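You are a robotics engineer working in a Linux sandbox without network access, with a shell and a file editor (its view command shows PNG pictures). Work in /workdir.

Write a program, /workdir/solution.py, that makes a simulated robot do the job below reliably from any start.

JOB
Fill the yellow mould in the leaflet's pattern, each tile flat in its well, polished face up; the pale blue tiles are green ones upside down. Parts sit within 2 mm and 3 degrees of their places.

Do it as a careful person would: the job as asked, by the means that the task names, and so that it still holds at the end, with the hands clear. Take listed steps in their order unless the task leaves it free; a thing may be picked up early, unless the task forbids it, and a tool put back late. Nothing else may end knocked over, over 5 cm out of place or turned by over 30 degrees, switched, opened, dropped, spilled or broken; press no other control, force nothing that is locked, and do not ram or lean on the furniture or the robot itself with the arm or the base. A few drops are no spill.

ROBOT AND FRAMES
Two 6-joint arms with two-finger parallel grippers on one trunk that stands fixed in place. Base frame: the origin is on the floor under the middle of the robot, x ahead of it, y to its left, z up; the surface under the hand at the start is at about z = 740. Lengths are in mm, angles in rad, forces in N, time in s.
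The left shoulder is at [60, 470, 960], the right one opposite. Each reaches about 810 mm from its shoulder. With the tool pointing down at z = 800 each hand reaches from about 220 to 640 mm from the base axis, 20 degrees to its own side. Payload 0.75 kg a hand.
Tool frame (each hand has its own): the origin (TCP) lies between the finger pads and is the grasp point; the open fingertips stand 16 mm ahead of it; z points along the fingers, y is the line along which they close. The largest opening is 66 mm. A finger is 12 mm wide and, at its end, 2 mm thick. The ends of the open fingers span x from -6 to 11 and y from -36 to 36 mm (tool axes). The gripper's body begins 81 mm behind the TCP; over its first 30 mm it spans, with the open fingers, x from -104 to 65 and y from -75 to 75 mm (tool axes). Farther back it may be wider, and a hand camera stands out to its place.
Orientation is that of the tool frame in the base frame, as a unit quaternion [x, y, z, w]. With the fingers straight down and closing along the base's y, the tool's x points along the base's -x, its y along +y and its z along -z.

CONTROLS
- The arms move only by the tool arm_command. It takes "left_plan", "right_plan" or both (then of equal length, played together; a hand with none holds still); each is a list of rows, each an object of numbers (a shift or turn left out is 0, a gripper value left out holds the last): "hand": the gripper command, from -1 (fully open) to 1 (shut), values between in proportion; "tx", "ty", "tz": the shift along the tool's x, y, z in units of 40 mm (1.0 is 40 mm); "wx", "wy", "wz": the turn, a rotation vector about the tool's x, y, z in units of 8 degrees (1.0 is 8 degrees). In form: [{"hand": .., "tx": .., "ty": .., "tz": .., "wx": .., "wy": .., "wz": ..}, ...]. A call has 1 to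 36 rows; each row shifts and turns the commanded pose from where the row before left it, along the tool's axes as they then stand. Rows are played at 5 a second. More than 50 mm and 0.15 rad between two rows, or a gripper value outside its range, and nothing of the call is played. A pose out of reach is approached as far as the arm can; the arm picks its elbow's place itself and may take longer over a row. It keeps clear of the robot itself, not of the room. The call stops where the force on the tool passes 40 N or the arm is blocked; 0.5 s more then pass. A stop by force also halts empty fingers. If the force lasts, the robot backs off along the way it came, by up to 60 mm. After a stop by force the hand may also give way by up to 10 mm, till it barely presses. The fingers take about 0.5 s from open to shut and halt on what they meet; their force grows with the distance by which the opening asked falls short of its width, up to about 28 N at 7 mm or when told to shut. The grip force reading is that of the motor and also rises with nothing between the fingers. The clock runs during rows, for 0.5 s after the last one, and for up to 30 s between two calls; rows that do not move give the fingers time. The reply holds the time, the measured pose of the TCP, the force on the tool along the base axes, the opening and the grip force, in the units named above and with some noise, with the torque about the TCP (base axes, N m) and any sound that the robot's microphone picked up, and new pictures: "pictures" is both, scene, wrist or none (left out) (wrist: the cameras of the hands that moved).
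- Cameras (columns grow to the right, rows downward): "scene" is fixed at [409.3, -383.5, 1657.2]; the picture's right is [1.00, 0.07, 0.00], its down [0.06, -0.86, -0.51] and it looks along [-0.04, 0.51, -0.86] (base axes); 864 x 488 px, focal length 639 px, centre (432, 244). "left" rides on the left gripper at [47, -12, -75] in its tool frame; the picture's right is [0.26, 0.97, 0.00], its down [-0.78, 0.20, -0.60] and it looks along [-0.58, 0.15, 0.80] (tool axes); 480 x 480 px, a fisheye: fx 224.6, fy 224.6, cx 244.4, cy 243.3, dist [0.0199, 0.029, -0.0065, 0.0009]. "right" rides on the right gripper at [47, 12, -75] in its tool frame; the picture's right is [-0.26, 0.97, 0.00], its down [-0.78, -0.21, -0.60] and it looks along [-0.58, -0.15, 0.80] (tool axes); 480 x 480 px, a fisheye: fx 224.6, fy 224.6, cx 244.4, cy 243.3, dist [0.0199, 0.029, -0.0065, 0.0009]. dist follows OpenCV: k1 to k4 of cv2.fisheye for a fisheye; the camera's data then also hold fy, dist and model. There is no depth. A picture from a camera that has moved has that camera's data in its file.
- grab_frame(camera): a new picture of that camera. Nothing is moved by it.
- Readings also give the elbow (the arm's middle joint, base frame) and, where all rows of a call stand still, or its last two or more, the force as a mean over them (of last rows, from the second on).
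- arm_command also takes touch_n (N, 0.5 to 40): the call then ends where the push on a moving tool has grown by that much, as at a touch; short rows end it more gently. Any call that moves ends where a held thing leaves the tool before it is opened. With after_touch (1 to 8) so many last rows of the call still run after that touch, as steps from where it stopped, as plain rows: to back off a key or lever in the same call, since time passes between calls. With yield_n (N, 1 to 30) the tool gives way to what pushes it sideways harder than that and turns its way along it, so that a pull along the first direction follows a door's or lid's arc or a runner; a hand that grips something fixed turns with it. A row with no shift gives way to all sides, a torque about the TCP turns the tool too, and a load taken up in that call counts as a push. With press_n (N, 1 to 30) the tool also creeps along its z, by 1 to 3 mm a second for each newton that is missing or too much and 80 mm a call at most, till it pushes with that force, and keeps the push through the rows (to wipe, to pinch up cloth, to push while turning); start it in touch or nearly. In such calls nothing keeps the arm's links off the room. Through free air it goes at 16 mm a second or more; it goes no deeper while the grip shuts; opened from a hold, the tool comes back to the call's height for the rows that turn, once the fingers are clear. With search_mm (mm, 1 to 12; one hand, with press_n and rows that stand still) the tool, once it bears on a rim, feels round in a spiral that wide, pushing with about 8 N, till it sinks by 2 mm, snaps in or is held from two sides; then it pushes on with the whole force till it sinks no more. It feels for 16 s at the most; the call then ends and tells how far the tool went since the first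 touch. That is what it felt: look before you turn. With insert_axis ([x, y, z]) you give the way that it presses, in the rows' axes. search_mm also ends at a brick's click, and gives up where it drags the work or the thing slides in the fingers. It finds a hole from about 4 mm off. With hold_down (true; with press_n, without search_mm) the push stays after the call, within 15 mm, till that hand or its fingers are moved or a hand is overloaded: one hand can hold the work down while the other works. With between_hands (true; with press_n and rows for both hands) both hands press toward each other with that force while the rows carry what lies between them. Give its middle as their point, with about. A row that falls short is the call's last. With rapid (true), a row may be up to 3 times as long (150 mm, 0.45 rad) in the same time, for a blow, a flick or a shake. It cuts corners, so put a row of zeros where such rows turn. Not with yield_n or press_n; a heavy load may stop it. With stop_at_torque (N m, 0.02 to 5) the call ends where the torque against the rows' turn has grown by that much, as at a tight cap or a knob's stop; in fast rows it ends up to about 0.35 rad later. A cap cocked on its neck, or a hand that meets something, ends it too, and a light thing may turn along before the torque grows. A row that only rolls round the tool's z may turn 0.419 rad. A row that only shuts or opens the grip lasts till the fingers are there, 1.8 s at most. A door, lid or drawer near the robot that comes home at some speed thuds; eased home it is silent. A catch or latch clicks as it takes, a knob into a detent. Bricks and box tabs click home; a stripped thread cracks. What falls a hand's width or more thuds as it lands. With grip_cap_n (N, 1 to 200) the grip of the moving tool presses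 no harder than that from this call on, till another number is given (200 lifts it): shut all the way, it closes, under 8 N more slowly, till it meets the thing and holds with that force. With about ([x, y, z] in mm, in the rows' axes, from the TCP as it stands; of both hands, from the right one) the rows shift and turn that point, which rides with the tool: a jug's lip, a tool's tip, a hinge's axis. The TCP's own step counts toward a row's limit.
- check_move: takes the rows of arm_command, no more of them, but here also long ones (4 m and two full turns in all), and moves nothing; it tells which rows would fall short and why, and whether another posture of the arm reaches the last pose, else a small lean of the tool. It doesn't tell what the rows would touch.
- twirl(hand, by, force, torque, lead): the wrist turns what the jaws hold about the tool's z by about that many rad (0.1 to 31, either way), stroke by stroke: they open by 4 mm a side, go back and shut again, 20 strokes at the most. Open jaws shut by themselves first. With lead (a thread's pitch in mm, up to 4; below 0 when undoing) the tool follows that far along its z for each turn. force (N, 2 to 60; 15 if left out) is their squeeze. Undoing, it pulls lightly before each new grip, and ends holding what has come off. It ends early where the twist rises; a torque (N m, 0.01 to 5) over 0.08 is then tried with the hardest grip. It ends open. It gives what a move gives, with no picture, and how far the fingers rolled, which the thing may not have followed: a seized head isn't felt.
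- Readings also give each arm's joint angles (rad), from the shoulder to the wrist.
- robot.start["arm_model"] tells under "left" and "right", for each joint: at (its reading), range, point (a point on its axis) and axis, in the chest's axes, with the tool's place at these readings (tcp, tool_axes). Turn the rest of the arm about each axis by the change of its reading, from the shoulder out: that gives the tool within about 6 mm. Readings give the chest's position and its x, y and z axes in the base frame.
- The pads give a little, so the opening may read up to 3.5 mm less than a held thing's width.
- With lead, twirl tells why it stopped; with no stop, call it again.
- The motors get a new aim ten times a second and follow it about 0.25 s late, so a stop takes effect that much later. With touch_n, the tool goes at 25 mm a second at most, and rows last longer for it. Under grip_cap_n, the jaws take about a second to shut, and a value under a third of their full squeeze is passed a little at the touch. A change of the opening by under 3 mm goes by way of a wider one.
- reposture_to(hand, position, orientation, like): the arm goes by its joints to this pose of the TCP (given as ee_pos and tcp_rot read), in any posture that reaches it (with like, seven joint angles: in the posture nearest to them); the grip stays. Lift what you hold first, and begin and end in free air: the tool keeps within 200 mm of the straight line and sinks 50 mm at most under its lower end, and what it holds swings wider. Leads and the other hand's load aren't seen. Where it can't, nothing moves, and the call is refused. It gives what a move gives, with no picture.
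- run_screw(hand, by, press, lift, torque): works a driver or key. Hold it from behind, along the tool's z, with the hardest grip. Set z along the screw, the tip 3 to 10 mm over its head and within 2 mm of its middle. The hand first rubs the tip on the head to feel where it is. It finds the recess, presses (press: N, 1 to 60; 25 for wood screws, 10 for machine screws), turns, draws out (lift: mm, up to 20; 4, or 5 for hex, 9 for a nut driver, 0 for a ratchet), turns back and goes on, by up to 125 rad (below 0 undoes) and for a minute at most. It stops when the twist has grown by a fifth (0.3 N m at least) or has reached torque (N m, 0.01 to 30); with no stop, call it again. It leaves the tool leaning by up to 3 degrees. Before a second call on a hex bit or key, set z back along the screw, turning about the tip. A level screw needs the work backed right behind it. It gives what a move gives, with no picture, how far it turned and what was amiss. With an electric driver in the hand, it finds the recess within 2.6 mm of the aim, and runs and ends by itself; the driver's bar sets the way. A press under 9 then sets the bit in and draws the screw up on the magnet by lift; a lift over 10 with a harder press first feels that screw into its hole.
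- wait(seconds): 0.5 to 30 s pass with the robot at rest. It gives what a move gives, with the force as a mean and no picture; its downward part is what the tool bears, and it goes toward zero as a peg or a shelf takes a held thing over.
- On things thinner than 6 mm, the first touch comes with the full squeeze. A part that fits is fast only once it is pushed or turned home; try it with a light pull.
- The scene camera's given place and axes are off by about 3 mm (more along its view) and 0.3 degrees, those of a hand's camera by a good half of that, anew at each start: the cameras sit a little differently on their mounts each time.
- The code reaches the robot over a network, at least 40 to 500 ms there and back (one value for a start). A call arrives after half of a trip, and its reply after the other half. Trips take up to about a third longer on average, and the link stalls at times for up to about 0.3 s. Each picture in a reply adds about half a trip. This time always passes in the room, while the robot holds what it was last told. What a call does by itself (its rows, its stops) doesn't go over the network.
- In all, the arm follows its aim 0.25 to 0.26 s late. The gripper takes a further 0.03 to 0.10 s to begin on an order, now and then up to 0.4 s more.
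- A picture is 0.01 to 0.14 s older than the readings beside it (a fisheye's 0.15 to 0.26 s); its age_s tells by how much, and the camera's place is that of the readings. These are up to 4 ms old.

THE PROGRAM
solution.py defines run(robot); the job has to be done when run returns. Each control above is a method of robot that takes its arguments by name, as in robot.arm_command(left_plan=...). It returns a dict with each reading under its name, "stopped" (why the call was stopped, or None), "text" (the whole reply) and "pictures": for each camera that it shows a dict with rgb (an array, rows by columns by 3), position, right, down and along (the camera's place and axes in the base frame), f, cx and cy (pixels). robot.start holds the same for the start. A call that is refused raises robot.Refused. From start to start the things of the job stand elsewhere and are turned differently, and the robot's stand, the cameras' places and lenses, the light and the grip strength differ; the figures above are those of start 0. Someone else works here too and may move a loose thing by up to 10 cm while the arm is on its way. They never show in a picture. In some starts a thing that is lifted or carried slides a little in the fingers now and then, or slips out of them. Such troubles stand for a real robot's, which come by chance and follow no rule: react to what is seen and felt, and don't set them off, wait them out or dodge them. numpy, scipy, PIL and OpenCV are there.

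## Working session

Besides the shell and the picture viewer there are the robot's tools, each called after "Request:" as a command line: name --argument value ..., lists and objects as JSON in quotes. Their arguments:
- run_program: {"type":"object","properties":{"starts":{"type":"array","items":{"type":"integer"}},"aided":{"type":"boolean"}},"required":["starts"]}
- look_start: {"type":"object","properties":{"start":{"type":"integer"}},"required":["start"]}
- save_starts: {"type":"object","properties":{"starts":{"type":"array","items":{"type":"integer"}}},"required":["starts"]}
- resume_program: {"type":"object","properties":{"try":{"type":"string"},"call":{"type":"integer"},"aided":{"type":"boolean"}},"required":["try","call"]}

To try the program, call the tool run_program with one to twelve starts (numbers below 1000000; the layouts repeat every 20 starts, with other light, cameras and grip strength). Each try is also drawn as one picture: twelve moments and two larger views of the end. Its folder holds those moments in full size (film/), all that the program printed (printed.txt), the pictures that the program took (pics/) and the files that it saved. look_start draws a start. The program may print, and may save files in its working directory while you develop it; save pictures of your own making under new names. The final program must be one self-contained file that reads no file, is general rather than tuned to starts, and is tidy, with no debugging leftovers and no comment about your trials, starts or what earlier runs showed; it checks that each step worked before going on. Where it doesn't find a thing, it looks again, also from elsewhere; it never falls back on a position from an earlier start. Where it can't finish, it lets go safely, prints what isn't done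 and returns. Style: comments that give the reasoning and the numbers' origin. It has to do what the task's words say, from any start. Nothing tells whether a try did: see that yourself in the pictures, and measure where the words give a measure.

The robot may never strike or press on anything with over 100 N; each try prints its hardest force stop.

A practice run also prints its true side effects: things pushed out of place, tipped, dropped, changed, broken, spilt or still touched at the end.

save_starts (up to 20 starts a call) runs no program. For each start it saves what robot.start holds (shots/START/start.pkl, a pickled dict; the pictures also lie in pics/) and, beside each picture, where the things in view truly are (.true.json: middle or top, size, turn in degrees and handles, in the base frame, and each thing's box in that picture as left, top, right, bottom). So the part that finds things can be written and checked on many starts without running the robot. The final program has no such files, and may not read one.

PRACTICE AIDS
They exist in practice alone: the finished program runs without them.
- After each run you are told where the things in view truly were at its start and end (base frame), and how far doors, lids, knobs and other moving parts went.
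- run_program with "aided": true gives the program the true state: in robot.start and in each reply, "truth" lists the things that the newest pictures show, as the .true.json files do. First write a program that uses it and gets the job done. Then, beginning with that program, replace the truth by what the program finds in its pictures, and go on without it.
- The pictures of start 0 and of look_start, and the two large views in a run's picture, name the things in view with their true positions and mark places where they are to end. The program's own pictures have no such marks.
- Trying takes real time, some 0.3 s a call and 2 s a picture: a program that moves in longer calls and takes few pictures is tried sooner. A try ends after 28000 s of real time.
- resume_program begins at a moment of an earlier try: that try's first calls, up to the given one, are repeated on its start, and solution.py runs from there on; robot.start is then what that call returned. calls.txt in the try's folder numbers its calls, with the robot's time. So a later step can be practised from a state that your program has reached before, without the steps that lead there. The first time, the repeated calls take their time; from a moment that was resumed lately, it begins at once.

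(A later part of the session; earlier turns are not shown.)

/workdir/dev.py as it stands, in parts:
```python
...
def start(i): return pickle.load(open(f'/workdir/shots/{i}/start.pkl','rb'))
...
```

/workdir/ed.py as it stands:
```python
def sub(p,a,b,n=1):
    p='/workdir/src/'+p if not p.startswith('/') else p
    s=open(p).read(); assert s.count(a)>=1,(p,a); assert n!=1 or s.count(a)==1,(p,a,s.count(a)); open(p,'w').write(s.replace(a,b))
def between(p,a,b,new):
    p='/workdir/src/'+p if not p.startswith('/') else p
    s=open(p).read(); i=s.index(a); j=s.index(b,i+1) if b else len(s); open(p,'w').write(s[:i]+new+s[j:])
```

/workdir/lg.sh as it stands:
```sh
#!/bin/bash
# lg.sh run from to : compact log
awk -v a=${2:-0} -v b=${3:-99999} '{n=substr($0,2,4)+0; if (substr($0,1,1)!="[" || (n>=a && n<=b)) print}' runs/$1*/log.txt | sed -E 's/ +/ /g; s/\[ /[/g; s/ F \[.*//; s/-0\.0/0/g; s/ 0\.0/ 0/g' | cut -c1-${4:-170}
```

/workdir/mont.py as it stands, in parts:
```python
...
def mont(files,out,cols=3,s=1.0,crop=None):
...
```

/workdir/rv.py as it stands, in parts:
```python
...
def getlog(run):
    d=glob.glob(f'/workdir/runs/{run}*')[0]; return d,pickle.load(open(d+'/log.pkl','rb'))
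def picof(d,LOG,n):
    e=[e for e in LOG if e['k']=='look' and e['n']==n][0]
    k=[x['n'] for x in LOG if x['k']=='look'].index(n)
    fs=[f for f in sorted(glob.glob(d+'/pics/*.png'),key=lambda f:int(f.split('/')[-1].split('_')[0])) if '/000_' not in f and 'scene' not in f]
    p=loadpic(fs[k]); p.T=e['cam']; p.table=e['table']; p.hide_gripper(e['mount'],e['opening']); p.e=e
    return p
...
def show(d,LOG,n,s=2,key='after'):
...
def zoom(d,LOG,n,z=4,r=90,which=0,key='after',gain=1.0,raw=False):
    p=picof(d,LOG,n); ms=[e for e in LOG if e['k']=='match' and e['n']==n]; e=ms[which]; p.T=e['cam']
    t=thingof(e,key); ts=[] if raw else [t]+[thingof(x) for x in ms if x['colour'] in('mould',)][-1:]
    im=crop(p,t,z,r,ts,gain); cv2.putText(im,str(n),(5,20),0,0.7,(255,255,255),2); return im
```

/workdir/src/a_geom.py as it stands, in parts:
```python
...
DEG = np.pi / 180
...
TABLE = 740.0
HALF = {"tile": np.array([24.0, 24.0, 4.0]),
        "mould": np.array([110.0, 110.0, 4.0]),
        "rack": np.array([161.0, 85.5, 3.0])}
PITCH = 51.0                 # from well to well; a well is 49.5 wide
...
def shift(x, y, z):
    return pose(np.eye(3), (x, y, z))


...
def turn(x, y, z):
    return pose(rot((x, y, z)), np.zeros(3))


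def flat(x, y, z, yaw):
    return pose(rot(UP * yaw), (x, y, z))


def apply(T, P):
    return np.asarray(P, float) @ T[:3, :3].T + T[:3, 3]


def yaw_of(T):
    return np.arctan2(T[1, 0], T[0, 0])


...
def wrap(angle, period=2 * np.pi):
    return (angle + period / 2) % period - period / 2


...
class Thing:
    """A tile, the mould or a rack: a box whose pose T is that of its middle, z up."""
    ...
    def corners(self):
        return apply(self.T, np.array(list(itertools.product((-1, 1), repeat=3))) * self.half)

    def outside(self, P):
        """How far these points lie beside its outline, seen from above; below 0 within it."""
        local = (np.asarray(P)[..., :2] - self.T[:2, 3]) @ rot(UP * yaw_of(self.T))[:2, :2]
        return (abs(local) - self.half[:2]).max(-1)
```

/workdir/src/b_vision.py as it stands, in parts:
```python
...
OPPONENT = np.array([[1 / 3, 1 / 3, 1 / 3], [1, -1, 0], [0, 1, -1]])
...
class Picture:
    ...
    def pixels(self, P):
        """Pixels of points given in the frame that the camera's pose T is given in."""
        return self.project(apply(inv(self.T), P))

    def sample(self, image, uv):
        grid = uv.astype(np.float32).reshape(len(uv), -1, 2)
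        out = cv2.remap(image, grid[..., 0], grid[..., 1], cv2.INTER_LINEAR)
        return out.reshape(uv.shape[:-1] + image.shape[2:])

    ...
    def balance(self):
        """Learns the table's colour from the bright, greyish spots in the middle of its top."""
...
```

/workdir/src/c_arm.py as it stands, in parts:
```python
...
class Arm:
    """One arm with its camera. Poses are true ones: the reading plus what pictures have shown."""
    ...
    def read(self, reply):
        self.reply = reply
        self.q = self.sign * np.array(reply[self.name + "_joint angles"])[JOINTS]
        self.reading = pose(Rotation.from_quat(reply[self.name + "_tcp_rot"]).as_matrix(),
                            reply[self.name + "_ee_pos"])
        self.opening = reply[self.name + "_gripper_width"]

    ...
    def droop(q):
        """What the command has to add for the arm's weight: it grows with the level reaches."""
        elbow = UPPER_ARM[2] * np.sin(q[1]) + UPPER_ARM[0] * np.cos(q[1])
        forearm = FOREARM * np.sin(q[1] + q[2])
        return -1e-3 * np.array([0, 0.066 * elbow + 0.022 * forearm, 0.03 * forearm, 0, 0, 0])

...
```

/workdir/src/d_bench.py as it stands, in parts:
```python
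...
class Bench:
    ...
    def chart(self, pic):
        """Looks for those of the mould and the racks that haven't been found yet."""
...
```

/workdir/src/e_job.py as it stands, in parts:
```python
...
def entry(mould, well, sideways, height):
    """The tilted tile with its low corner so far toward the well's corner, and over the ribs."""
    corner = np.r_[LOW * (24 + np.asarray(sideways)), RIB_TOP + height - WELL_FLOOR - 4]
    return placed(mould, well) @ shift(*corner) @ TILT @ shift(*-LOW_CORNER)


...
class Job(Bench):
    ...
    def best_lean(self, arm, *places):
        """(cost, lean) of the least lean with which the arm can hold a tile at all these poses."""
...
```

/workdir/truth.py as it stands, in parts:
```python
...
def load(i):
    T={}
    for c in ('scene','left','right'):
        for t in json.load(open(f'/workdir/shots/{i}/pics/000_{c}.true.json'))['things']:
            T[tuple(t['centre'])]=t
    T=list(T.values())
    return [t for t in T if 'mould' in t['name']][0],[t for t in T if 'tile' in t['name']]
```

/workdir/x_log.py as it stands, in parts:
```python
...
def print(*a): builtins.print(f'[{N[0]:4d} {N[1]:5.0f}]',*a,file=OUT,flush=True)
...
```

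```bash
cd /workdir && cat > t30.py <<'E'
exec(open('/workdir/rv.py').read())
d,L=getlog('012_start7')
ims=[zoom(d,L,100,4,60,1),zoom(d,L,120,4,60,1),zoom(d,L,100,4,60,1,raw=True),zoom(d,L,120,4,60,1,raw=True)]
ims+=[show(d,L,19,1),show(d,L,218,1),show(d,L,279,1)]
d,L=getlog('012_start17')
ims+=[show(d,L,64,1)]
mont(ims,'v/a.png',4,1)
E
python3 t30.py && ./lg.sh 012_start17 61 99 130 | head -50
```

```text
[61 127] match rack 60 0.99 [2.0 0.9 1.0] [0.3 -0.4 -0.1]
[61 127] scan [('r', 1.8, 551, -243), ('r', 1.89, 530, -326), ('g', 1.96, 371, -288), ('g', 1.98, 449, -307), ('b', 1.97, 314, -18
[61 127] loose 15 [('c', 468, 376, 760.0), ('c', 388, 380, 760.0), ('c', 392, -202, 760.0), ('g', 449, -307, 760.0), ('b', 314, -1
[61 127] fetch
[61 127] (3, 1) green green False left 0
[61 127] pick
[63 139] grip
[64 139] match green 30 0.97 [-0.7 -0.5 -1.7] [-0.1 0.9 -0.1]
[65 141] step [0 0.2 -39.5] miss [4.6 -2.1 13.6] [-0.9 -1.4 -0.1]
[66 142] step [-4.6 2.1 -13.6] miss [5.2 -2.7 13.5] [-1.0 -1.3 -0.1]
[67 144] step [-5.2 2.7 -13.5] miss [5.7 -2.9 12.9] [-1.0 -1.6 -0.1]
[68 145] step [-5.7 2.9 -12.9] miss [5.1 -2.6 12.7] [-0.9 -1.5 -0.1]
[69 145] match green 0 0.94 [0 0.5 0.3] [-0.2 0.2 -0.1]
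[70 147] step [-5.1 3.2 -12.3] miss [3.4 -3.5 11.6] [-0.9 -1.2 0.2]
[71 148] step [-3.4 3.5 -11.6] miss [3.6 -4.0 11.4] [-1.1 -1.3 0.1]
[72 149] step [-3.6 4.0 -11.4] miss [3.6 -3.9 11.3] [-1.0 -1.3 0.1]
[73 151] step [-3.6 3.9 -11.3] miss [3.7 -3.8 11.2] [-1.0 -1.3 0.1]
[74 151] match green 0 0.97 [0 0 0] [-0.2 -0.1 0]
[75 152] step [-3.7 3.8 -11.2] miss [3.1 -3.1 10.9] [-0.6 -0.9 -0.2]
[76 154] step [-3.1 3.1 -10.9] miss [2.4 -2.6 9.7] [-0.5 -0.9 -0.2]
[77 155] step [-2.4 2.6 -9.7] miss [2.4 -3.0 9.4] [-0.7 -1.0 0]
[78 157] step [-2.4 3.0 -9.4] miss [1.4 -2.0 9.3] [-0.6 -0.6 0]
[79 157] match green 0 0.97 [0 0 -0.2] [-0.1 0.1 0]
[80 158] step [-1.4 2.1 -9.5] miss [2.5 -1.2 9.5] [-0.7 -0.5 0]
[81 160] step [-2.5 1.2 -9.5] miss [4.5 -3.4 9.5] [-1.0 -1.4 0]
[82 161] step [-4.5 3.4 -9.5] miss [2.6 -2.6 9.6] [-0.8 -0.7 0]
[83 162] step [-2.6 2.6 -9.6] miss [2.4 -2.4 9.6] [-0.7 -0.6 0]
[84 162] match green 0 0.97 [0 -0.3 0] [0.0 0.1 0]
[85 164] step [-2.4 2.1 -9.6] miss [2.5 -2.1 9.7] [-0.7 -0.7 0]
[86 166] step [-2.5 2.1 -9.7] miss [3.2 -2.3 10.7] [-0.7 -0.7 0.1]
[87 167] step [-3.2 2.3 -10.7] miss [4.5 -3.8 10.4] [-1.0 -1.2 0]
[88 168] step [-4.5 3.8 -10.4] miss [3.7 -3.0 9.5] [-0.9 -1.3 0]
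[89 168] match green 0 0.94 [0.1 0.3 0.3] [0.1 -0.2 0]
[90 170] step [-3.7 3.2 -9.2] miss [3.2 -2.7 8.9] [-0.9 -0.9 0]
[91 171] step [-3.2 2.7 -8.9] miss [2.8 -2.0 8.7] [-0.8 -0.8 0]
[92 173] step [-2.8 2.0 -8.7] miss [3.5 -1.9 8.8] [-0.8 -1.0 -0.1]
[93 174] step [-3.5 1.9 -8.8] miss [3.0 -1.8 8.8] [-0.7 -0.9 0]
[94 174] match green 0 1.00 [0.1 -0.1 0.1] [-0.1 0 0.1]
[95 176] step [-2.9 1.7 -8.7] miss [2.2 -1.4 8.8] [-0.5 -0.6 0]
[96 177] step [-2.2 1.4 -8.8] miss [2.3 -1.5 8.9] [-0.5 -0.8 0]
[97 178] step [-2.3 1.5 -8.9] miss [1.9 -1.3 7.2] [-0.7 -0.9 0.1]
[98 180] step [-1.9 1.3 -7.2] miss [2.3 -1.5 7.9] [-0.6 -0.8 0.1]
[99 180] match green 0 0.97 [-0.2 0.2 -0.2] [0.0 0.1 0]
[99 180] trouble: the fingers don't get to the tile
```

View /workdir/v/a.png

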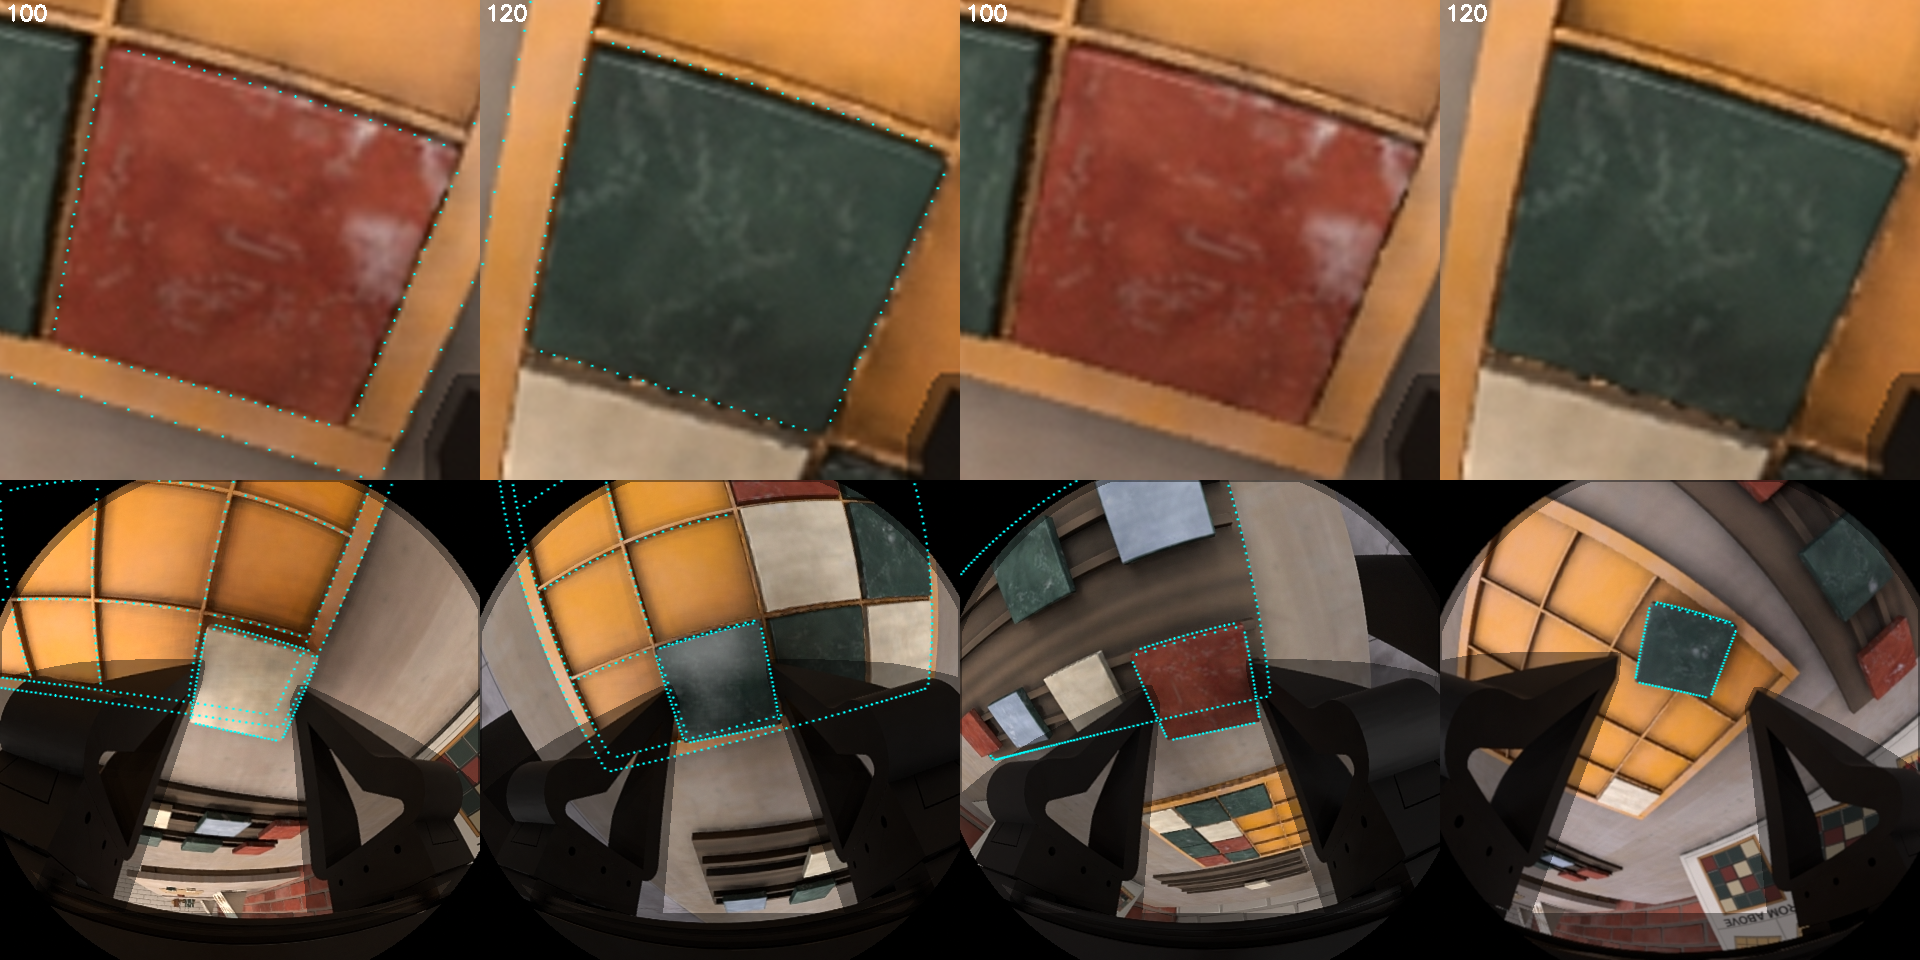

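```bash
cd /workdir && cat > t31.py <<'E'
exec(open('/workdir/rv.py').read())
d,L=getlog('012_start17')
np.set_printoptions(precision=1, suppress=True, linewidth=200, floatmode='fixed')
for e in L:
    if e['k']=='play' and e['arm']=='left' and (44<=e['n']<=68 or e['n'] in(90,98)):
        print(e['n'],e['steps'],'aim-q-droop',(e['aim']-e['q']-Arm.droop(e['q']))*1e3,'bias',e['bias']*1e3,'F',np.array(e['force']))
E
python3 t31.py; grep -n "held thing" runs/012_start17/log.txt | head -1; sed -n 48,54p runs/012_start17/calls.txt | cut -c1-300
```

```text
45 23 aim-q-droop [ 9.2  7.5  0.2 -3.4  0.2  7.4] bias [ 0.0 -8.1 -1.5 -2.2  3.1  0.0] F [ 2.3 -1.2  4.5]
47 1 aim-q-droop [ 16.4   6.8   1.3 -10.2   2.3  22.0] bias [ 5.5 -5.4 -4.7 -2.9  2.0  4.4] F [ 1.2 -1.6  5.2]
49 1 aim-q-droop [11.4  6.8 -0.7 -1.2  5.3 10.0] bias [ 7.1 -5.1 -5.0 -4.7  2.3  8.8] F [-1.1 -1.7  7.8]
50 1 aim-q-droop [  6.7  -2.0 -17.8  -4.2   0.6   4.3] bias [ 7.1 -5.1 -5.0 -4.7  2.3  8.8] F [-1.2 -1.4 -7.0]
51 13 aim-q-droop [ 0.0 20.1  7.4  0.0  0.0  0.0] bias [ 7.0 -0.7 -6.7 -4.5  1.5  7.5] F [ 8.8 -8.4 -4.8]
52 1 aim-q-droop [-5.0 25.0 -2.6  0.0 -7.0  5.0] bias [ 7.0 -0.7 -6.7 -4.5  1.5  7.5] F [ 1.8 -2.0 -3.3]
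53 1 aim-q-droop [ -3.2  29.6 -20.7   2.4   5.1   3.2] bias [ 7.0 -0.7 -6.7 -4.5  1.5  7.5] F [ 2.6 -3.2 -4.2]
55 12 aim-q-droop [-10.9  49.2 -21.8  -1.3   6.2  -0.7] bias [ 3.9 11.9 -8.9 -2.4  2.3  7.1] F [-5.5  8.5 -2.8]
57 6 aim-q-droop [-9.4 14.3  4.6 11.9  0.7 -1.4] bias [ -1.6  15.0 -12.4  -1.7   4.1   4.2] F [10.5 -4.9  0.4]
59 6 aim-q-droop [-4.9 29.4 -6.1 21.5 -2.3 -2.4] bias [-9.7 15.0 -6.4  6.4  2.7 -1.0] F [ 6.8 -3.1 -0.3]
63 9 aim-q-droop [ -6.6  47.1 -10.7   1.6  -1.4  15.7] bias [-10.2  15.0 -10.5  14.7   0.3  -3.6] F [-8.3  7.0  2.2]
65 1 aim-q-droop [ -3.2  53.7 -23.2   2.4  -2.6   8.7] bias [ -8.0  15.0 -14.9   6.8  -0.2   7.9] F [-8.0  6.5  3.5]
66 1 aim-q-droop [ -9.1  53.7 -19.4   1.5  -3.0   2.0] bias [ -8.3  15.0 -15.0   5.9  -0.6   7.3] F [-5.9  5.1  3.3]
67 1 aim-q-droop [-9.4 52.7 -6.6 -1.5  3.6  1.3] bias [ -8.5  15.0 -14.3   4.9  -1.0   6.6] F [ 3.2 -0.7  2.6]
68 1 aim-q-droop [ -9.7  52.7 -13.5  -1.0   5.3   2.6] bias [ -8.8  15.0 -14.1   3.4   0.7   5.9] F [0.1 1.0 2.1]
90 1 aim-q-droop [-6.8 44.8 -3.3  6.0  6.2  1.4] bias [ -5.8  15.0 -11.8   0.7   1.3   8.6] F [ 3.7 -2.9  0.6]
98 1 aim-q-droop [ -8.1  44.6 -23.2  -1.2   5.2   5.8] bias [ -7.5  15.0 -13.5   1.2   2.5   4.9] F [-6.1  5.3 -0.7]
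68:[  51   106] STOPPED stopped in row 13 (left hand): the held thing left the tool; the commanded pose is now the measured one
48 99.1 s grab_frame
49 101.0 s arm_command
50 102.3 s arm_command
51 105.7 s arm_command
52 107.5 s arm_command
53 109.0 s arm_command
54 110.3 s arm_command
```

```bash
cd /workdir && cat > t32.py <<'E'
exec(open('/workdir/rv.py').read())
ims=[]
for r in ('012_start0','012_start7','012_start17'):
    d,L=getlog(r); n=[e['n'] for e in L if e['k']=='look'][0]
    p=picof(d,L,n); ims.append(cv2.resize(p.rgb[...,::-1].astype(np.uint8),None,fx=1.3,fy=1.3))
for s in (0,7,17):
    p=Picture(start(s)['pictures']['scene']); ims.append(cv2.resize(p.rgb[0:250,250:650,::-1].astype(np.uint8),(624,390)))
mont(ims,'v/a.png',3,1)
E
python3 t32.py; python3 - <<'E'
import json,glob
for s in range(20):
    f=glob.glob(f'/workdir/shots/{s}/pics/*scene*.true.json')
    t=json.load(open(f[0])); t=t if isinstance(t,list) else t.get('things',t)
    if s==0: print([x['name'] for x in t])
    print(s,[(x['name'][:12],[round(v) for v in (x.get('middle') or x.get('top'))],x.get('turn')) for x in t if 'mould' in x['name'] or 'leaf' in x['name']])
E
```

```text
['sample mould', 'red mosaic tile', 'green mosaic tile', 'green mosaic tile', 'cream mosaic tile', 'green mosaic tile', 'red mosaic tile', 'cream mosaic tile', 'green mosaic tile', 'green mosaic tile', 'cream mosaic tile', 'red mosaic tile', 'green mosaic tile', 'cream mosaic tile', 'green mosaic tile', 'green mosaic tile']Traceback (most recent call last):
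  File "<stdin>", line 6, in <module>
TypeError: 'NoneType' object is not iterable
```

View /workdir/v/a.png

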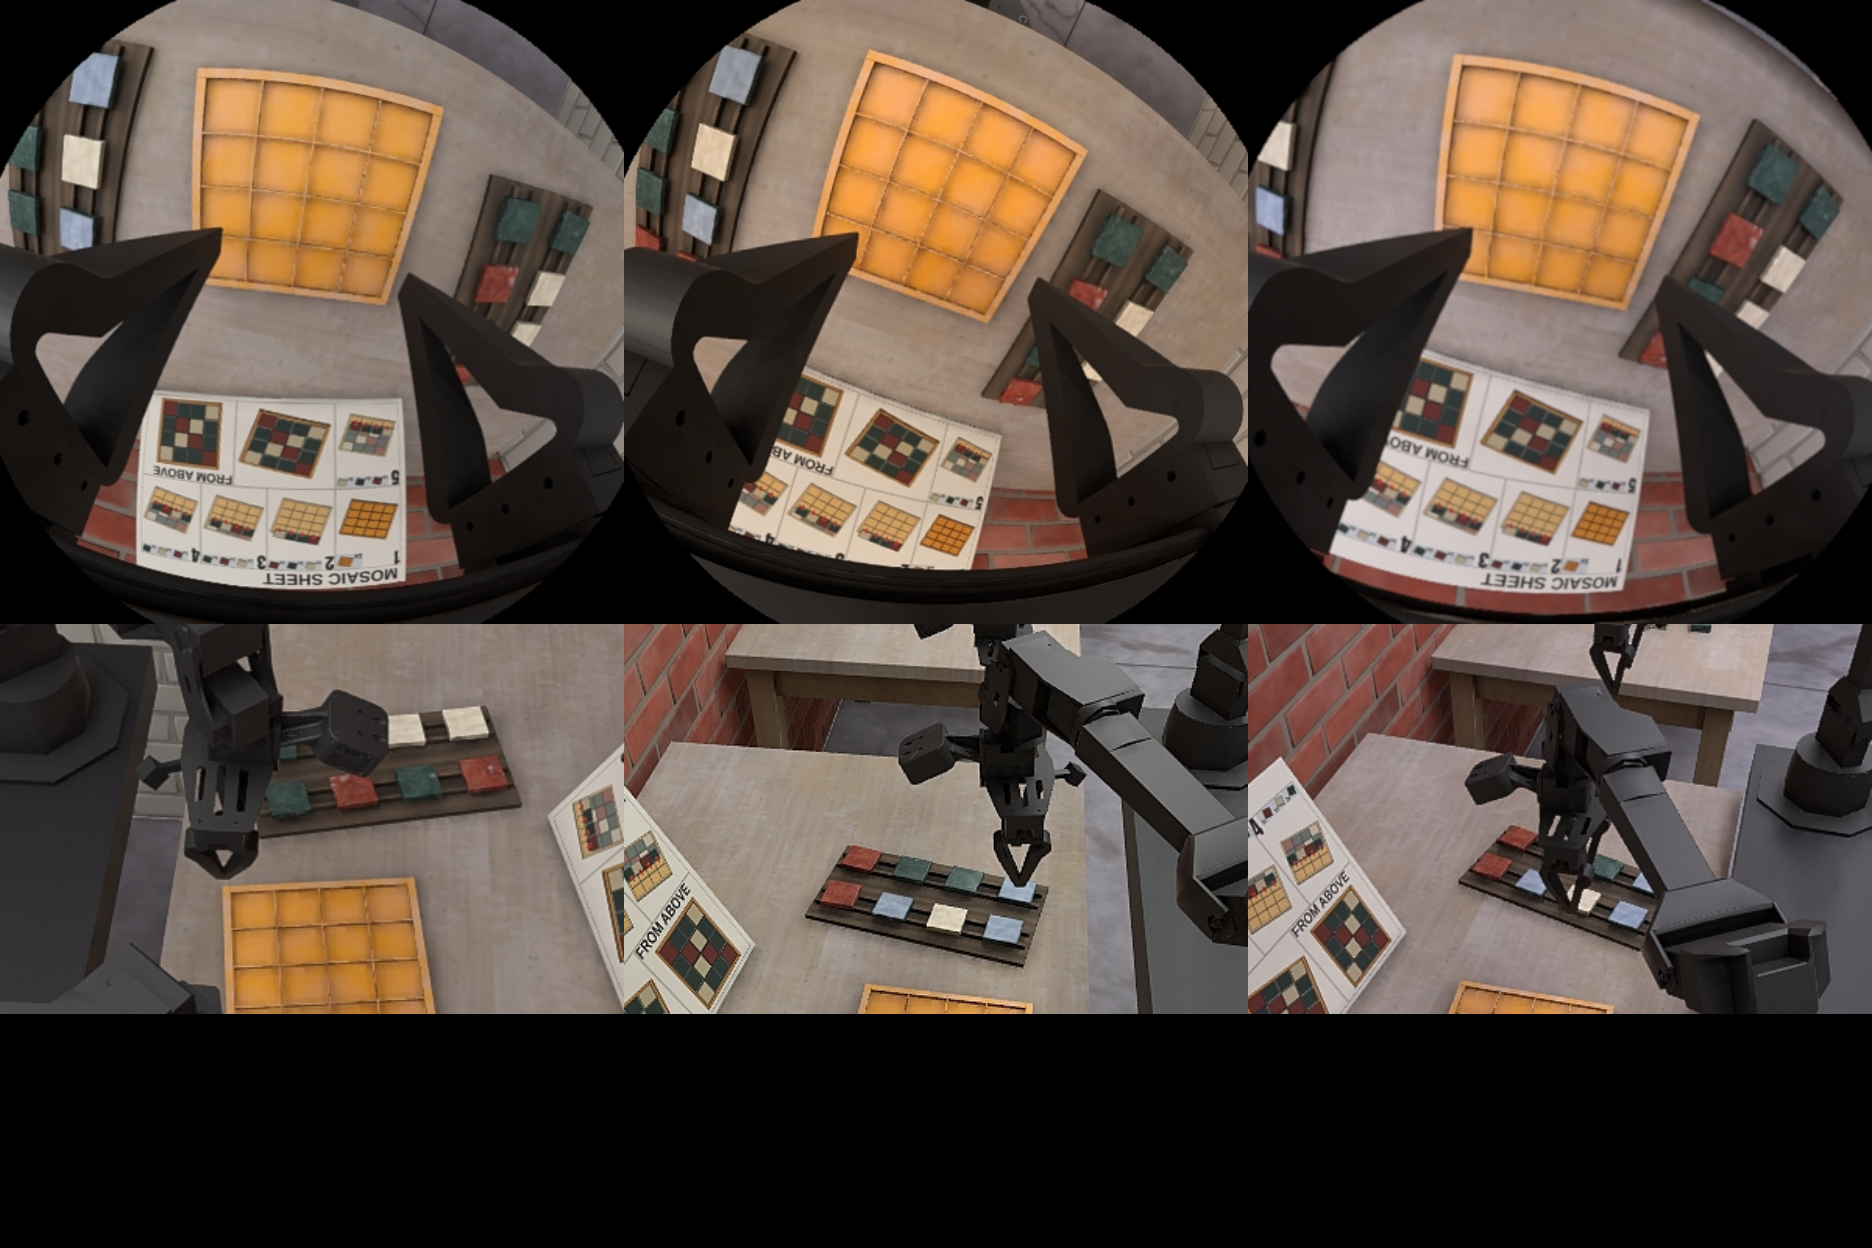

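```bash
cd /workdir && cat truth.py; cat mont.py
```

```text
import json, numpy as np
def load(i):
    T={}
    for c in ('scene','left','right'):
        for t in json.load(open(f'/workdir/shots/{i}/pics/000_{c}.true.json'))['things']:
            T[tuple(t['centre'])]=t
    T=list(T.values())
    return [t for t in T if 'mould' in t['name']][0],[t for t in T if 'tile' in t['name']]
import cv2, numpy as np, sys
def mont(files,out,cols=3,s=1.0,crop=None):
    ims=[]
    for f in files:
        im=cv2.imread(f) if isinstance(f,str) else f
        if crop: im=im[crop[1]:crop[3],crop[0]:crop[2]]
        im=cv2.resize(im,None,fx=s,fy=s,interpolation=cv2.INTER_CUBIC if s>1 else cv2.INTER_AREA)
        if isinstance(f,str): cv2.putText(im,f.split('/')[-1][:-4],(4,16),0,0.5,(0,255,255),1)
        ims.append(im)
    H=max(i.shape[0] for i in ims); W=max(i.shape[1] for i in ims)
    ims=[cv2.copyMakeBorder(i,0,H-i.shape[0],0,W-i.shape[1],0) for i in ims]
    while len(ims)%cols: ims.append(np.zeros_like(ims[0]))
    cv2.imwrite(out,np.vstack([np.hstack(ims[j:j+cols]) for j in range(0,len(ims),cols)]))
if __name__=='__main__':
    mont(sys.argv[4:],sys.argv[1],int(sys.argv[2]),float(sys.argv[3]))
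```

```bash
cd /workdir && cat > t33.py <<'E'
exec(open('/workdir/rv.py').read())
def flatten(pic):
    lean=35*DEG
    u,v=np.meshgrid(np.arange(600,-400,-1.5),np.arange(450,-100,-1.5))
    P=np.stack([740+v*np.sin(lean),u,TABLE+v*np.cos(lean)],-1)
    uv=pic.pixels(P)
    return pic.sample(pic.rgb,uv)*(pic.sample(pic.usable,uv)>0.99)[...,None]
ims=[]
for r in ('012_start0','012_start7','005_start1'):
    try:
        d,L=getlog(r); n=[e['n'] for e in L if e['k']=='look'][0]; ims.append(flatten(picof(d,L,n))[...,::-1].astype(np.uint8))
    except Exception as e: print(e)
for s in (0,7,5):
    for c in ('scene','left'):
        ims.append(flatten(Picture(start(s)['pictures'][c]))[...,::-1].astype(np.uint8))
mont(ims,'v/a.png',3,0.9)
E
python3 t33.py
```

```text
tuple indices must be integers or slices, not str
```

View /workdir/v/a.png

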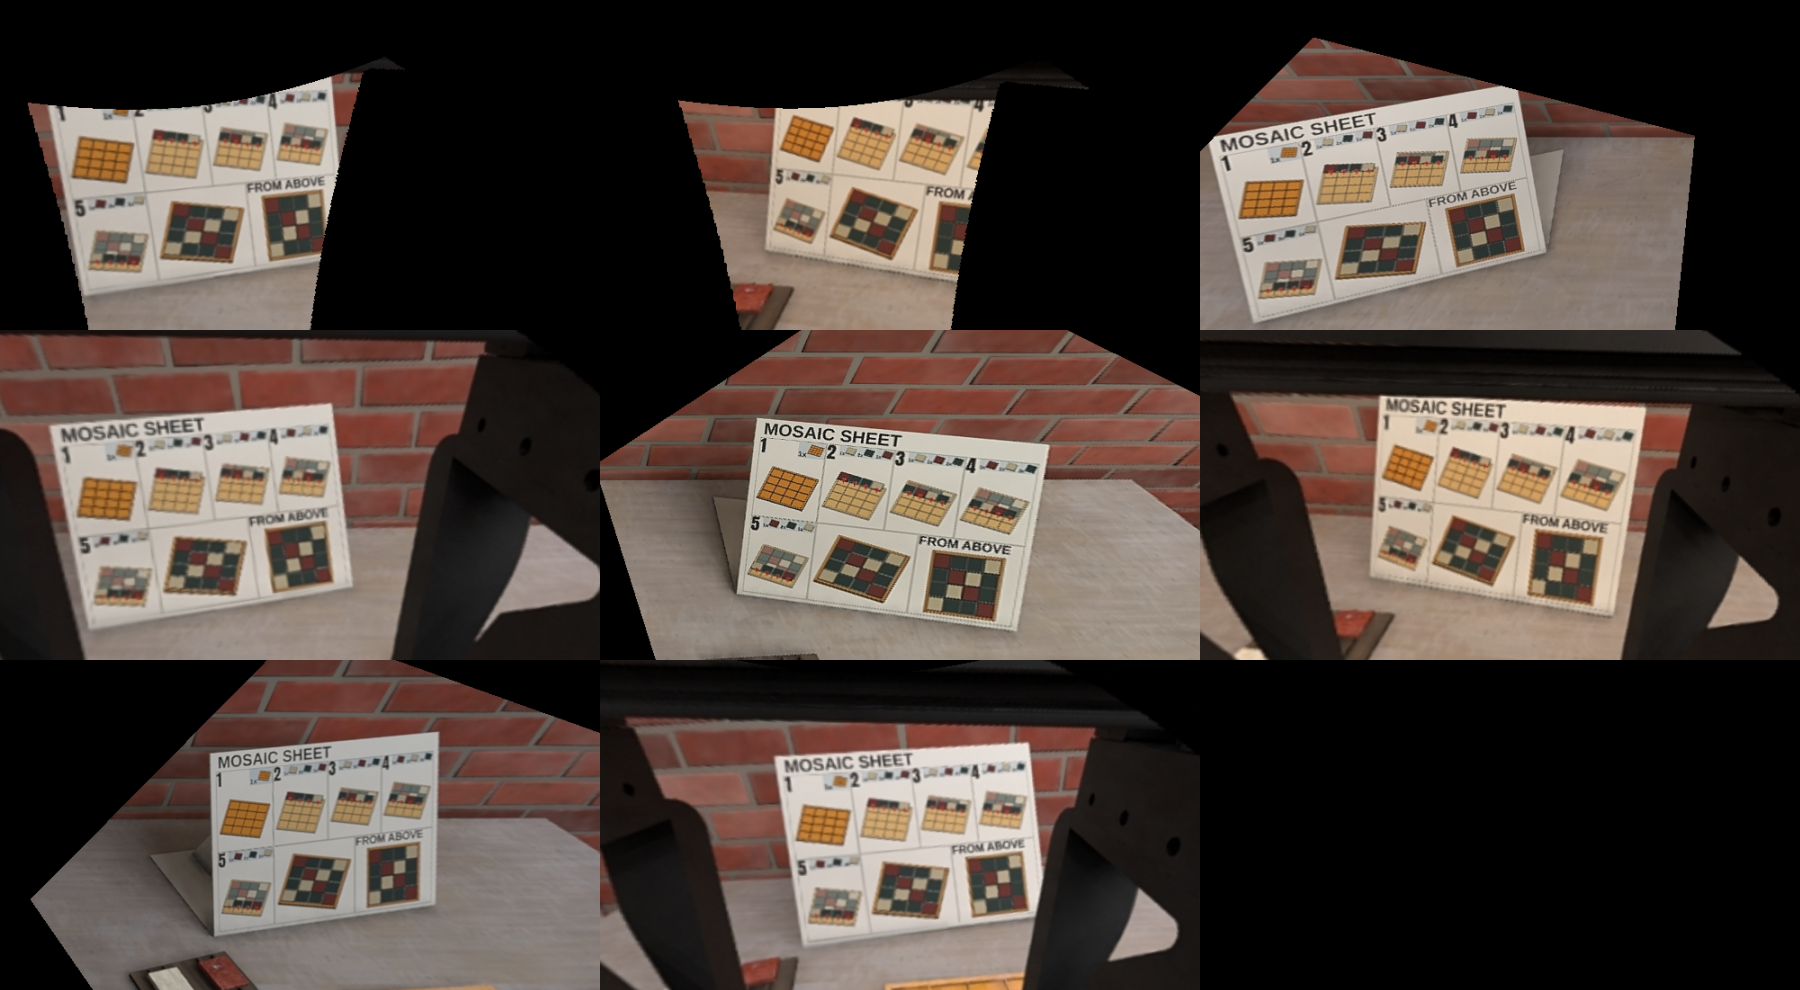

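```bash
cd /workdir && cat >> src/b_vision.py <<'E'


# The leaflet leans back behind the work; laid flat on this plane, it appears about upright.
LEAFLET = shift(740, 0, TABLE) @ turn(0, -55 * DEG, 0)
# Its printed tiles, as (log brightness, log red/green, log green/blue) relative to the paper.
INKS = {"red": (-1.15, 0.60, 0.05), "green": (-1.35, -0.10, 0.00), "cream": (-0.25, 0.04, 0.12)}


def read_leaflet(pic):
    """The pattern of each finished mosaic drawn on the leaflet, row by row from the far left."""
    up, left = np.broadcast_arrays(np.arange(450, -100, -1.5)[:, None], np.arange(600, -400, -1.5))
    sheet = pic.sample(pic.rgb, pic.pixels(apply(LEAFLET, np.stack([up, left, 0 * up], axis=-1))))
    paper = cv2.blur(cv2.dilate(cv2.blur(sheet, (5, 5)), np.ones((61, 61))), (31, 31))
    ink = (sheet[..., 2] < 0.6 * paper[..., 2]).astype(np.uint8)
    for hole in cv2.findContours(ink, cv2.RETR_LIST, cv2.CHAIN_APPROX_SIMPLE)[0]:
        if cv2.contourArea(hole) < 900:
            cv2.fillPoly(ink, [hole], 1)
    ink = cv2.morphologyEx(ink, cv2.MORPH_OPEN, np.ones((7, 7)))   # takes off lines and letters
    cells = ((np.argwhere(np.ones((4, 4)))[:, ::-1] - 1.5) * PITCH)[:, None]
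    cells = cells + 10 * (np.argwhere(np.ones((3, 3))) - 1)
    square = np.float32([(-1, -1), (1, -1), (1, 1), (-1, 1)]) * np.float32(HALF["mould"][0])
    patterns = []
    for blob in cv2.findContours(ink, cv2.RETR_LIST, cv2.CHAIN_APPROX_NONE)[0]:
        points = blob[:, 0].astype(np.float32)
        quad = points[np.argmax(points @ square.T, axis=0)]
        if not 900 < 0.9 * cv2.contourArea(blob) < cv2.contourArea(quad) < 20000:
            continue
        uv = cv2.perspectiveTransform(cells, cv2.getPerspectiveTransform(square, quad))
        shade = np.log((pic.sample(sheet, uv) + 4) / (pic.sample(paper, uv) + 4)) @ OPPONENT.T
        misfit = np.linalg.norm((shade[:, :, None] - list(INKS.values())) * (2, 4, 6), axis=-1)
        misfit = np.sort(misfit, axis=1)[:, 6]       # most of a cell has to have the colour
        DEBUG.append((np.median(shade,1),misfit.min(1).max()))
        if misfit.min(1).max() < 1:
            patterns.append(tuple(list(INKS)[i] for i in misfit.argmin(1)))
    return patterns
E
cat > t33.py <<'E'
exec(open('/workdir/rv.py').read())
DEBUG=[]
want=tuple(dict(R='red',G='green',C='cream')[k] for k in "RGGCGRCGGCRGCGGR")
S={k:[] for k in INKS}
for s in range(20):
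    o=''
    for c in ('scene','left','right'):
        n=len(DEBUG); r=read_leaflet(Picture(start(s)['pictures'][c])); o+=f' {c[0]}:'+''.join('+' if p==want else 'X' for p in r)+str([round(float(m),1) for _,m in DEBUG[n:]])
        for sh,m in DEBUG[n:]:
            if m<1.5:
                for k,v in zip(want,sh): S[k].append(v)
    print(s,o)
for k in S: print(k,np.mean(S[k],0),np.std(S[k],0))
E
python3 t33.py
```

```text
0  s:++[1.8, 0.6, 0.4, 5.0, 2.1, 2.3, 2.5, 1.6] l:++[2.0, 0.6, 0.4, 4.4, 1.8, 1.6, 2.1] r:[2.1, 1.6, 1.7, 1.7, 1.6]
1  s:++[0.5, 0.5, 1.7, 4.9, 1.6, 1.7, 1.7] l:++[1.7, 2.0, 0.5, 1.0, 2.1, 4.4, 1.3] r:[1.3, 1.7, 1.2]
2  s:[3.9, 1.2, 1.4, 1.7, 1.6, 1.6] l:+[0.8, 4.3, 1.6, 1.6] r:[1.0, 1.7, 2.4]
3  s:++[2.0, 2.1, 1.9, 0.5, 0.5, 4.9, 2.2, 2.6, 1.6] l:X+[0.8, 2.0, 0.7, 4.2, 1.9] r:[1.1, 1.6, 2.0, 1.7]
4  s:++[0.5, 0.6, 1.7, 4.9, 1.4, 1.8] l:+[0.8, 4.6] r:[1.5, 1.7, 1.6, 2.1]
5  s:++[2.5, 2.1, 0.5, 0.5, 1.6, 5.2, 2.0, 1.7, 1.5] l:X++[1.6, 0.9, 0.5, 0.5, 4.2, 1.9, 1.5, 2.4] r:XX[0.9, 1.7, 1.6, 1.7, 0.9]
6  s:++[1.8, 2.0, 0.5, 0.7, 4.8, 1.7, 4.0, 4.0] l:++[5.1, 0.9, 0.5, 3.9, 1.6, 2.1, 1.6] r:[1.0, 1.5, 1.1, 1.6]
7  s:++[0.5, 2.4, 1.0, 4.4, 1.5, 5.3, 4.2, 1.6] l:++[0.5, 0.9, 4.2, 1.3] r:X[1.8, 1.0]
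8  s:++[1.6, 0.6, 0.5, 2.0, 2.1] l:++[2.3, 0.6, 0.7, 1.6, 4.3, 1.9, 1.3] r:X[1.8, 0.9, 1.7, 1.6]
9  s:++[0.5, 0.5, 2.2, 1.7, 2.1] l:++[1.8, 0.8, 0.5, 4.3, 1.7, 1.8] r:X[0.9, 1.6, 1.7]
10  s:X++[0.9, 2.3, 0.5, 0.5, 1.6, 5.2, 2.1, 2.1, 1.7, 1.7] l:+[1.9, 0.5, 1.0, 2.1, 4.4, 1.9] r:X[1.9, 1.8, 1.7, 0.9, 1.8]
11  s:++[2.0, 2.2, 0.5, 0.5, 2.0, 4.9, 1.9, 1.7] l:+[1.8, 0.5, 4.6, 1.8, 1.7, 1.1] r:[1.7, 1.1, 1.6]
12  s:[1.7, 1.8, 1.7, 1.7, 1.9, 1.7, 1.7, 1.5] l:++[1.8, 0.5, 0.9, 1.9, 4.3, 1.5] r:[1.4, 1.4, 1.7]
13  s:++[2.5, 2.1, 0.5, 0.5, 2.2, 5.2] l:+[0.7, 1.9, 4.4] r:+[0.5]
14  s:++[2.4, 0.5, 0.6, 5.1, 2.0, 2.3, 1.6, 1.7] l:++[0.8, 0.5, 4.2, 1.9, 1.5, 2.3, 1.7] r:[1.8, 1.6, 1.6, 1.8, 1.6]
15  s:[2.0, 2.3, 1.8, 2.1, 5.0] l:+[1.9, 1.3, 0.7, 2.1, 4.4] r:[1.8, 1.6]
16  s:++[2.0, 0.5, 0.6, 1.5, 5.0, 2.0, 1.7, 1.7] l:++X[0.7, 0.5, 0.9, 1.9, 1.5, 1.6] r:X[2.2, 2.3, 1.8, 2.2, 1.0, 1.8, 1.5]
17  s:++[0.5, 0.5, 2.2, 1.5, 5.0, 1.7, 1.7, 4.1] l:++[0.5, 0.6, 4.2, 1.8] r:X[0.9, 1.7, 1.8, 1.6, 1.7]
18  s:[2.1, 2.3, 4.4, 2.3, 2.1, 2.4, 1.6, 1.7, 4.0] l:+X+[0.5, 0.9, 0.5, 1.9, 1.7, 1.7] r:[1.7, 1.8, 1.8, 1.6]
19  s:[1.5, 1.9, 4.6, 2.1, 1.8, 1.6] l:++X[1.9, 0.7, 0.5, 0.9, 4.4, 1.6, 2.1] r:[1.6]
red [-0.82  0.38  0.03] [0.46 0.26 0.04]
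green [-0.92 -0.1   0.02] [0.53 0.15 0.04]
cream [-0.28  0.05  0.1 ] [0.16 0.08 0.06]
```

```bash
cd /workdir && cat > t33.py <<'E'
exec(open('/workdir/rv.py').read())
DEBUG=[]
want=tuple(dict(R='red',G='green',C='cream')[k] for k in "RGGCGRCGGCRGCGGR")
S={k:[] for k in INKS}
o=''
for s in range(20):
    o+=f' | {s}'
    for c in ('scene','left','right'):
        n=len(DEBUG); r=read_leaflet(Picture(start(s)['pictures'][c])); o+=f' {c[0]}:'+''.join('+' if p==want else 'X' for p in r)
        for sh,m in DEBUG[n:]:
            if m<1.3 and sh[3,0]>sh[1,0]+0.5:
                for k,v in zip(want,sh): S[k].append(v)
print(o)
for k in S: print(k,np.mean(S[k],0),np.std(S[k],0))
print(np.sort([m for sh,m in DEBUG if sh[3,0]>sh[1,0]+0.5])[-40:])
E
python3 - <<'E'
exec(open('/workdir/ed.py').read())
sub('b_vision.py',"""        if misfit.min(1).max() < 1:
""","""        if misfit.min(1).max() < 1 and np.ptp(misfit.argmin(1)) > 0:   # one colour alone: a brick
""")
E
python3 t33.py
```

```text
 | 0 s:++ l:++ r: | 1 s:++ l:++ r: | 2 s: l:+ r: | 3 s:++ l:+ r: | 4 s:++ l:+ r: | 5 s:++ l:++ r: | 6 s:++ l:++ r: | 7 s:++ l:++ r: | 8 s:++ l:++ r: | 9 s:++ l:++ r: | 10 s:++ l:+ r: | 11 s:++ l:+ r: | 12 s: l:++ r: | 13 s:++ l:+ r:+ | 14 s:++ l:++ r: | 15 s: l:+ r: | 16 s:++ l:++ r: | 17 s:++ l:++ r: | 18 s: l:++ r: | 19 s: l:++ r:
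red [-1.14  0.57  0.03] [0.04 0.02 0.01]
green [-1.3  -0.19  0.01] [0.03 0.02 0.01]
cream [-0.3   0.04  0.14] [0.03 0.01 0.01]
[0.53 0.53 0.54 0.54 0.54 0.55 0.57 0.57 0.58 0.6  0.63 0.63 0.65 0.65 0.65 0.66 0.66 0.66 0.68 0.69 0.72 0.78 0.83 0.83 0.83 0.85 0.86 0.93 0.99 0.99 1.01 1.75 1.8
 1.96 1.99 2.14 2.15 2.29 2.32 4.21]
```

```bash
cd /workdir && python3 - <<'E'
exec(open('/workdir/ed.py').read())
sub('b_vision.py','''INKS = {"red": (-1.15, 0.60, 0.05), "green": (-1.35, -0.10, 0.00), "cream": (-0.25, 0.04, 0.12)}''','''INKS = {"red": (-1.14, 0.57, 0.03), "green": (-1.30, -0.19, 0.01), "cream": (-0.30, 0.04, 0.14)}''')
sub('b_vision.py','''        DEBUG.append((np.median(shade,1),misfit.min(1).max()))
''','')
E
cat > t34.py <<'E'
exec(open('/workdir/dev.py').read())
from multiprocessing import Pool
class R:
    def __init__(s,i): s.start=start(i)
def f(i):
    j=Job(R(i)); p=Picture(j.robot.start['pictures']['scene']); p.balance(); j.chart(p)
    m=j.mould; T0=m.T; near=min(t.corners()[:,0].min() for t in j.racks+[m])
    def L(a,w):
        c,l=j.best_lean(a,entry(m,w,0,0)); return '  x' if c==np.inf else f'{round(l/DEG):3d}'
    o=f'{i:2d} m({T0[0,3]:.0f},{T0[1,3]:.0f},{yaw_of(T0)/DEG:3.0f}) near {near:.0f} mnear {m.corners()[:,0].min():.0f} gap '+','.join(f'{min(r.outside(np.vstack([np.linspace(a,b,20) for a,b in itertools.combinations(m.corners(),2)]))):.0f}' for r in j.racks)
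    o+=' L'+'|'.join(''.join(L(j.left,(r,c)) for c in range(4)) for r in (3,2))+' R'+''.join(L(j.right,(r,c)) for r,c in((3,0),(2,0),(1,0),(0,0)))
    m.T=shift(-40,0,0)@T0; o+=' -40:'+''.join(L(j.left,(3,c)) for c in range(4))
    return o
for o in Pool(8).map(f,range(20)): print(o)
E
python3 t34.py
```

```text
multiprocessing.pool.RemoteTraceback: 
"""
Traceback (most recent call last):
  File "/workdir/t34.py", line 7, in f
    m=j.mould; T0=m.T; near=min(t.corners()[:,0].min() for t in j.racks+[m])
                  ^^^
AttributeError: 'NoneType' object has no attribute 'T'
"""

The above exception was the direct cause of the following exception:

Traceback (most recent call last):
  File "/workdir/t34.py", line 14, in <module>
    for o in Pool(8).map(f,range(20)): print(o)
             ~~~~~~~~~~~^^^^^^^^^^^^^
AttributeError: 'NoneType' object has no attribute 'T'
```

```bash
cd /workdir && cat > t34.py <<'E'
exec(open('/workdir/dev.py').read())
from multiprocessing import Pool
class R:
    def __init__(s,i): s.start=start(i)
def f(i):
    j=Job(R(i)); p=Picture(j.robot.start['pictures']['scene']); p.balance(); j.chart(p)
    o=f'{i:2d}'+('' if j.mould else ' NOMOULD')
    t=load(i)[0]; yaw=[v for k,v in t.items() if 'turn' in k or 'yaw' in k][0]
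    m=j.mould=j.mould or Thing('mould',flat(*t['centre'][:2],744,wrap(yaw*DEG,np.pi/2))); T0=m.T; near=min(t.corners()[:,0].min() for t in j.racks+[m])
    def L(a,w):
        c,l=j.best_lean(a,entry(m,w,0,0)); return '  x' if c==np.inf else f'{round(l/DEG):3d}'
    o+=f' m({T0[0,3]:.0f},{T0[1,3]:.0f},{yaw_of(T0)/DEG:3.0f}) near {near:.0f} mnear {m.corners()[:,0].min():.0f} gap '+','.join(f'{min(r.outside(np.vstack([np.linspace(a,b,20) for a,b in itertools.combinations(m.corners(),2)]))):.0f}' for r in j.racks)
    o+=' L'+'|'.join(''.join(L(j.left,(r,c)) for c in range(4)) for r in (3,2))+' R'+''.join(L(j.right,(r,c)) for r,c in((3,0),(2,0),(1,0),(0,0)))
    m.T=shift(-40,0,0)@T0; o+=' -40:'+''.join(L(j.left,(3,c)) for c in range(4))
    return o
for o in Pool(8).map(f,range(20)): print(o)
E
python3 t34.py
```

```text
 0 m(413,212,  7) near 276 mnear 290 gap 51,68 L  0  0  0  0|  0  0  0  0 R  x  x  x-35 -40:  0  0  0  0
 1 m(493,102,  8) near 257 mnear 370 gap 71,47 L  x 10  0  0|-15  0  0  0 R  x  x 30 10 -40:-15  0  0  0
 2 m(372,59, -8) near 247 mnear 247 gap 40,82 L -5  0  0  0|  0  0  0  0 R -5  0  0  0 -40:  0  0  0  0
 3 m(550,116, 44) near 343 mnear 394 gap 68,38 L-35 10  0  0|-25-10  0  0 R  x  x  x-30 -40:-20 -5  0  0
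 4 m(433,109, -3) near 214 mnear 316 gap 50,80 L  5  0  0  0|  0  0  0  0 R-40-25-15  5 -40:  0  0  0  0
 5 m(519,-11,  3) near 293 mnear 402 gap 88,31 L  x  x  x-25|  x  x-25  5 R  x-15  0  0 -40:  x  x-35-10
 6 m(547,98,-14) near 365 mnear 413 gap 92,45 L  x-35-25 15| 20 10  5 -5 R  x  x-35-25 -40:-30-20 10  5
 7 m(419,123, -2) near 288 mnear 306 gap 33,66 L  0  0  0  0|  0  0  0  0 R  x-25-15-10 -40:  0  0  0  0
 8 m(399,113,-16) near 217 mnear 263 gap 40,118 L  0  0  0  0|  0  0  0  0 R-20-15-10-10 -40:  0  0  0  0
 9 m(412,107,  7) near 229 mnear 289 gap 54,47 L  0  0  0  0|  0  0  0  0 R  x-25-10  0 -40:  0  0  0  0
10 m(463,86, 38) near 309 mnear 309 gap 40,58 L-15  0  0  0|-10  0  0  0 R  x-35-15  0 -40: -5  0  0  0
11 m(342,210, -8) near 217 mnear 217 gap 42,46 L  0  0  0  0|  0  0  0  0 R  x-35-30  x -40:  0  0  0  0
12 m(427,238,  3) near 263 mnear 311 gap 119,28 L  0  0  0  0|  0  0  0  0 R  x  x  x  x -40:  0  0  0  0
13 m(496,205, 25) near 308 mnear 350 gap 55,41 L  0  0  0  0|  0  0  0  0 R  x  x  x  x -40:  0  0  0  0
14 m(411,213, -2) near 203 mnear 297 gap 47,83 L  0  0  0  0|  0  0  0  0 R  x  x  x-35 -40:  0  0  0  0
15 m(409,18,  4) near 208 mnear 293 gap 72,35 L-30-10  0  0|-15  0  0  0 R-10  0  0  0 -40:-15  0  0  0
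16 m(425,197, -7) near 262 mnear 301 gap 23,81 L  0  0  0  0|  0  0  0  0 R  x  x-40 30 -40:  0  0  0  0
17 m(402,101,  3) near 243 mnear 286 gap 26,120 L  0  0  0  0|  0  0  0  0 R-35 15  5  0 -40:  0  0  0  0
18 NOMOULD m(346,148,-14) near 192 mnear 213 gap 49 L  0  0  0  0|  0  0  0  0 R-20-15-15  x -40:  0  0  0  0
19 m(431,149,  7) near 243 mnear 309 gap 33,64 L  0  0  0  0|  0  0  0  0 R  x  x 25-15 -40:  0  0  0  0
```

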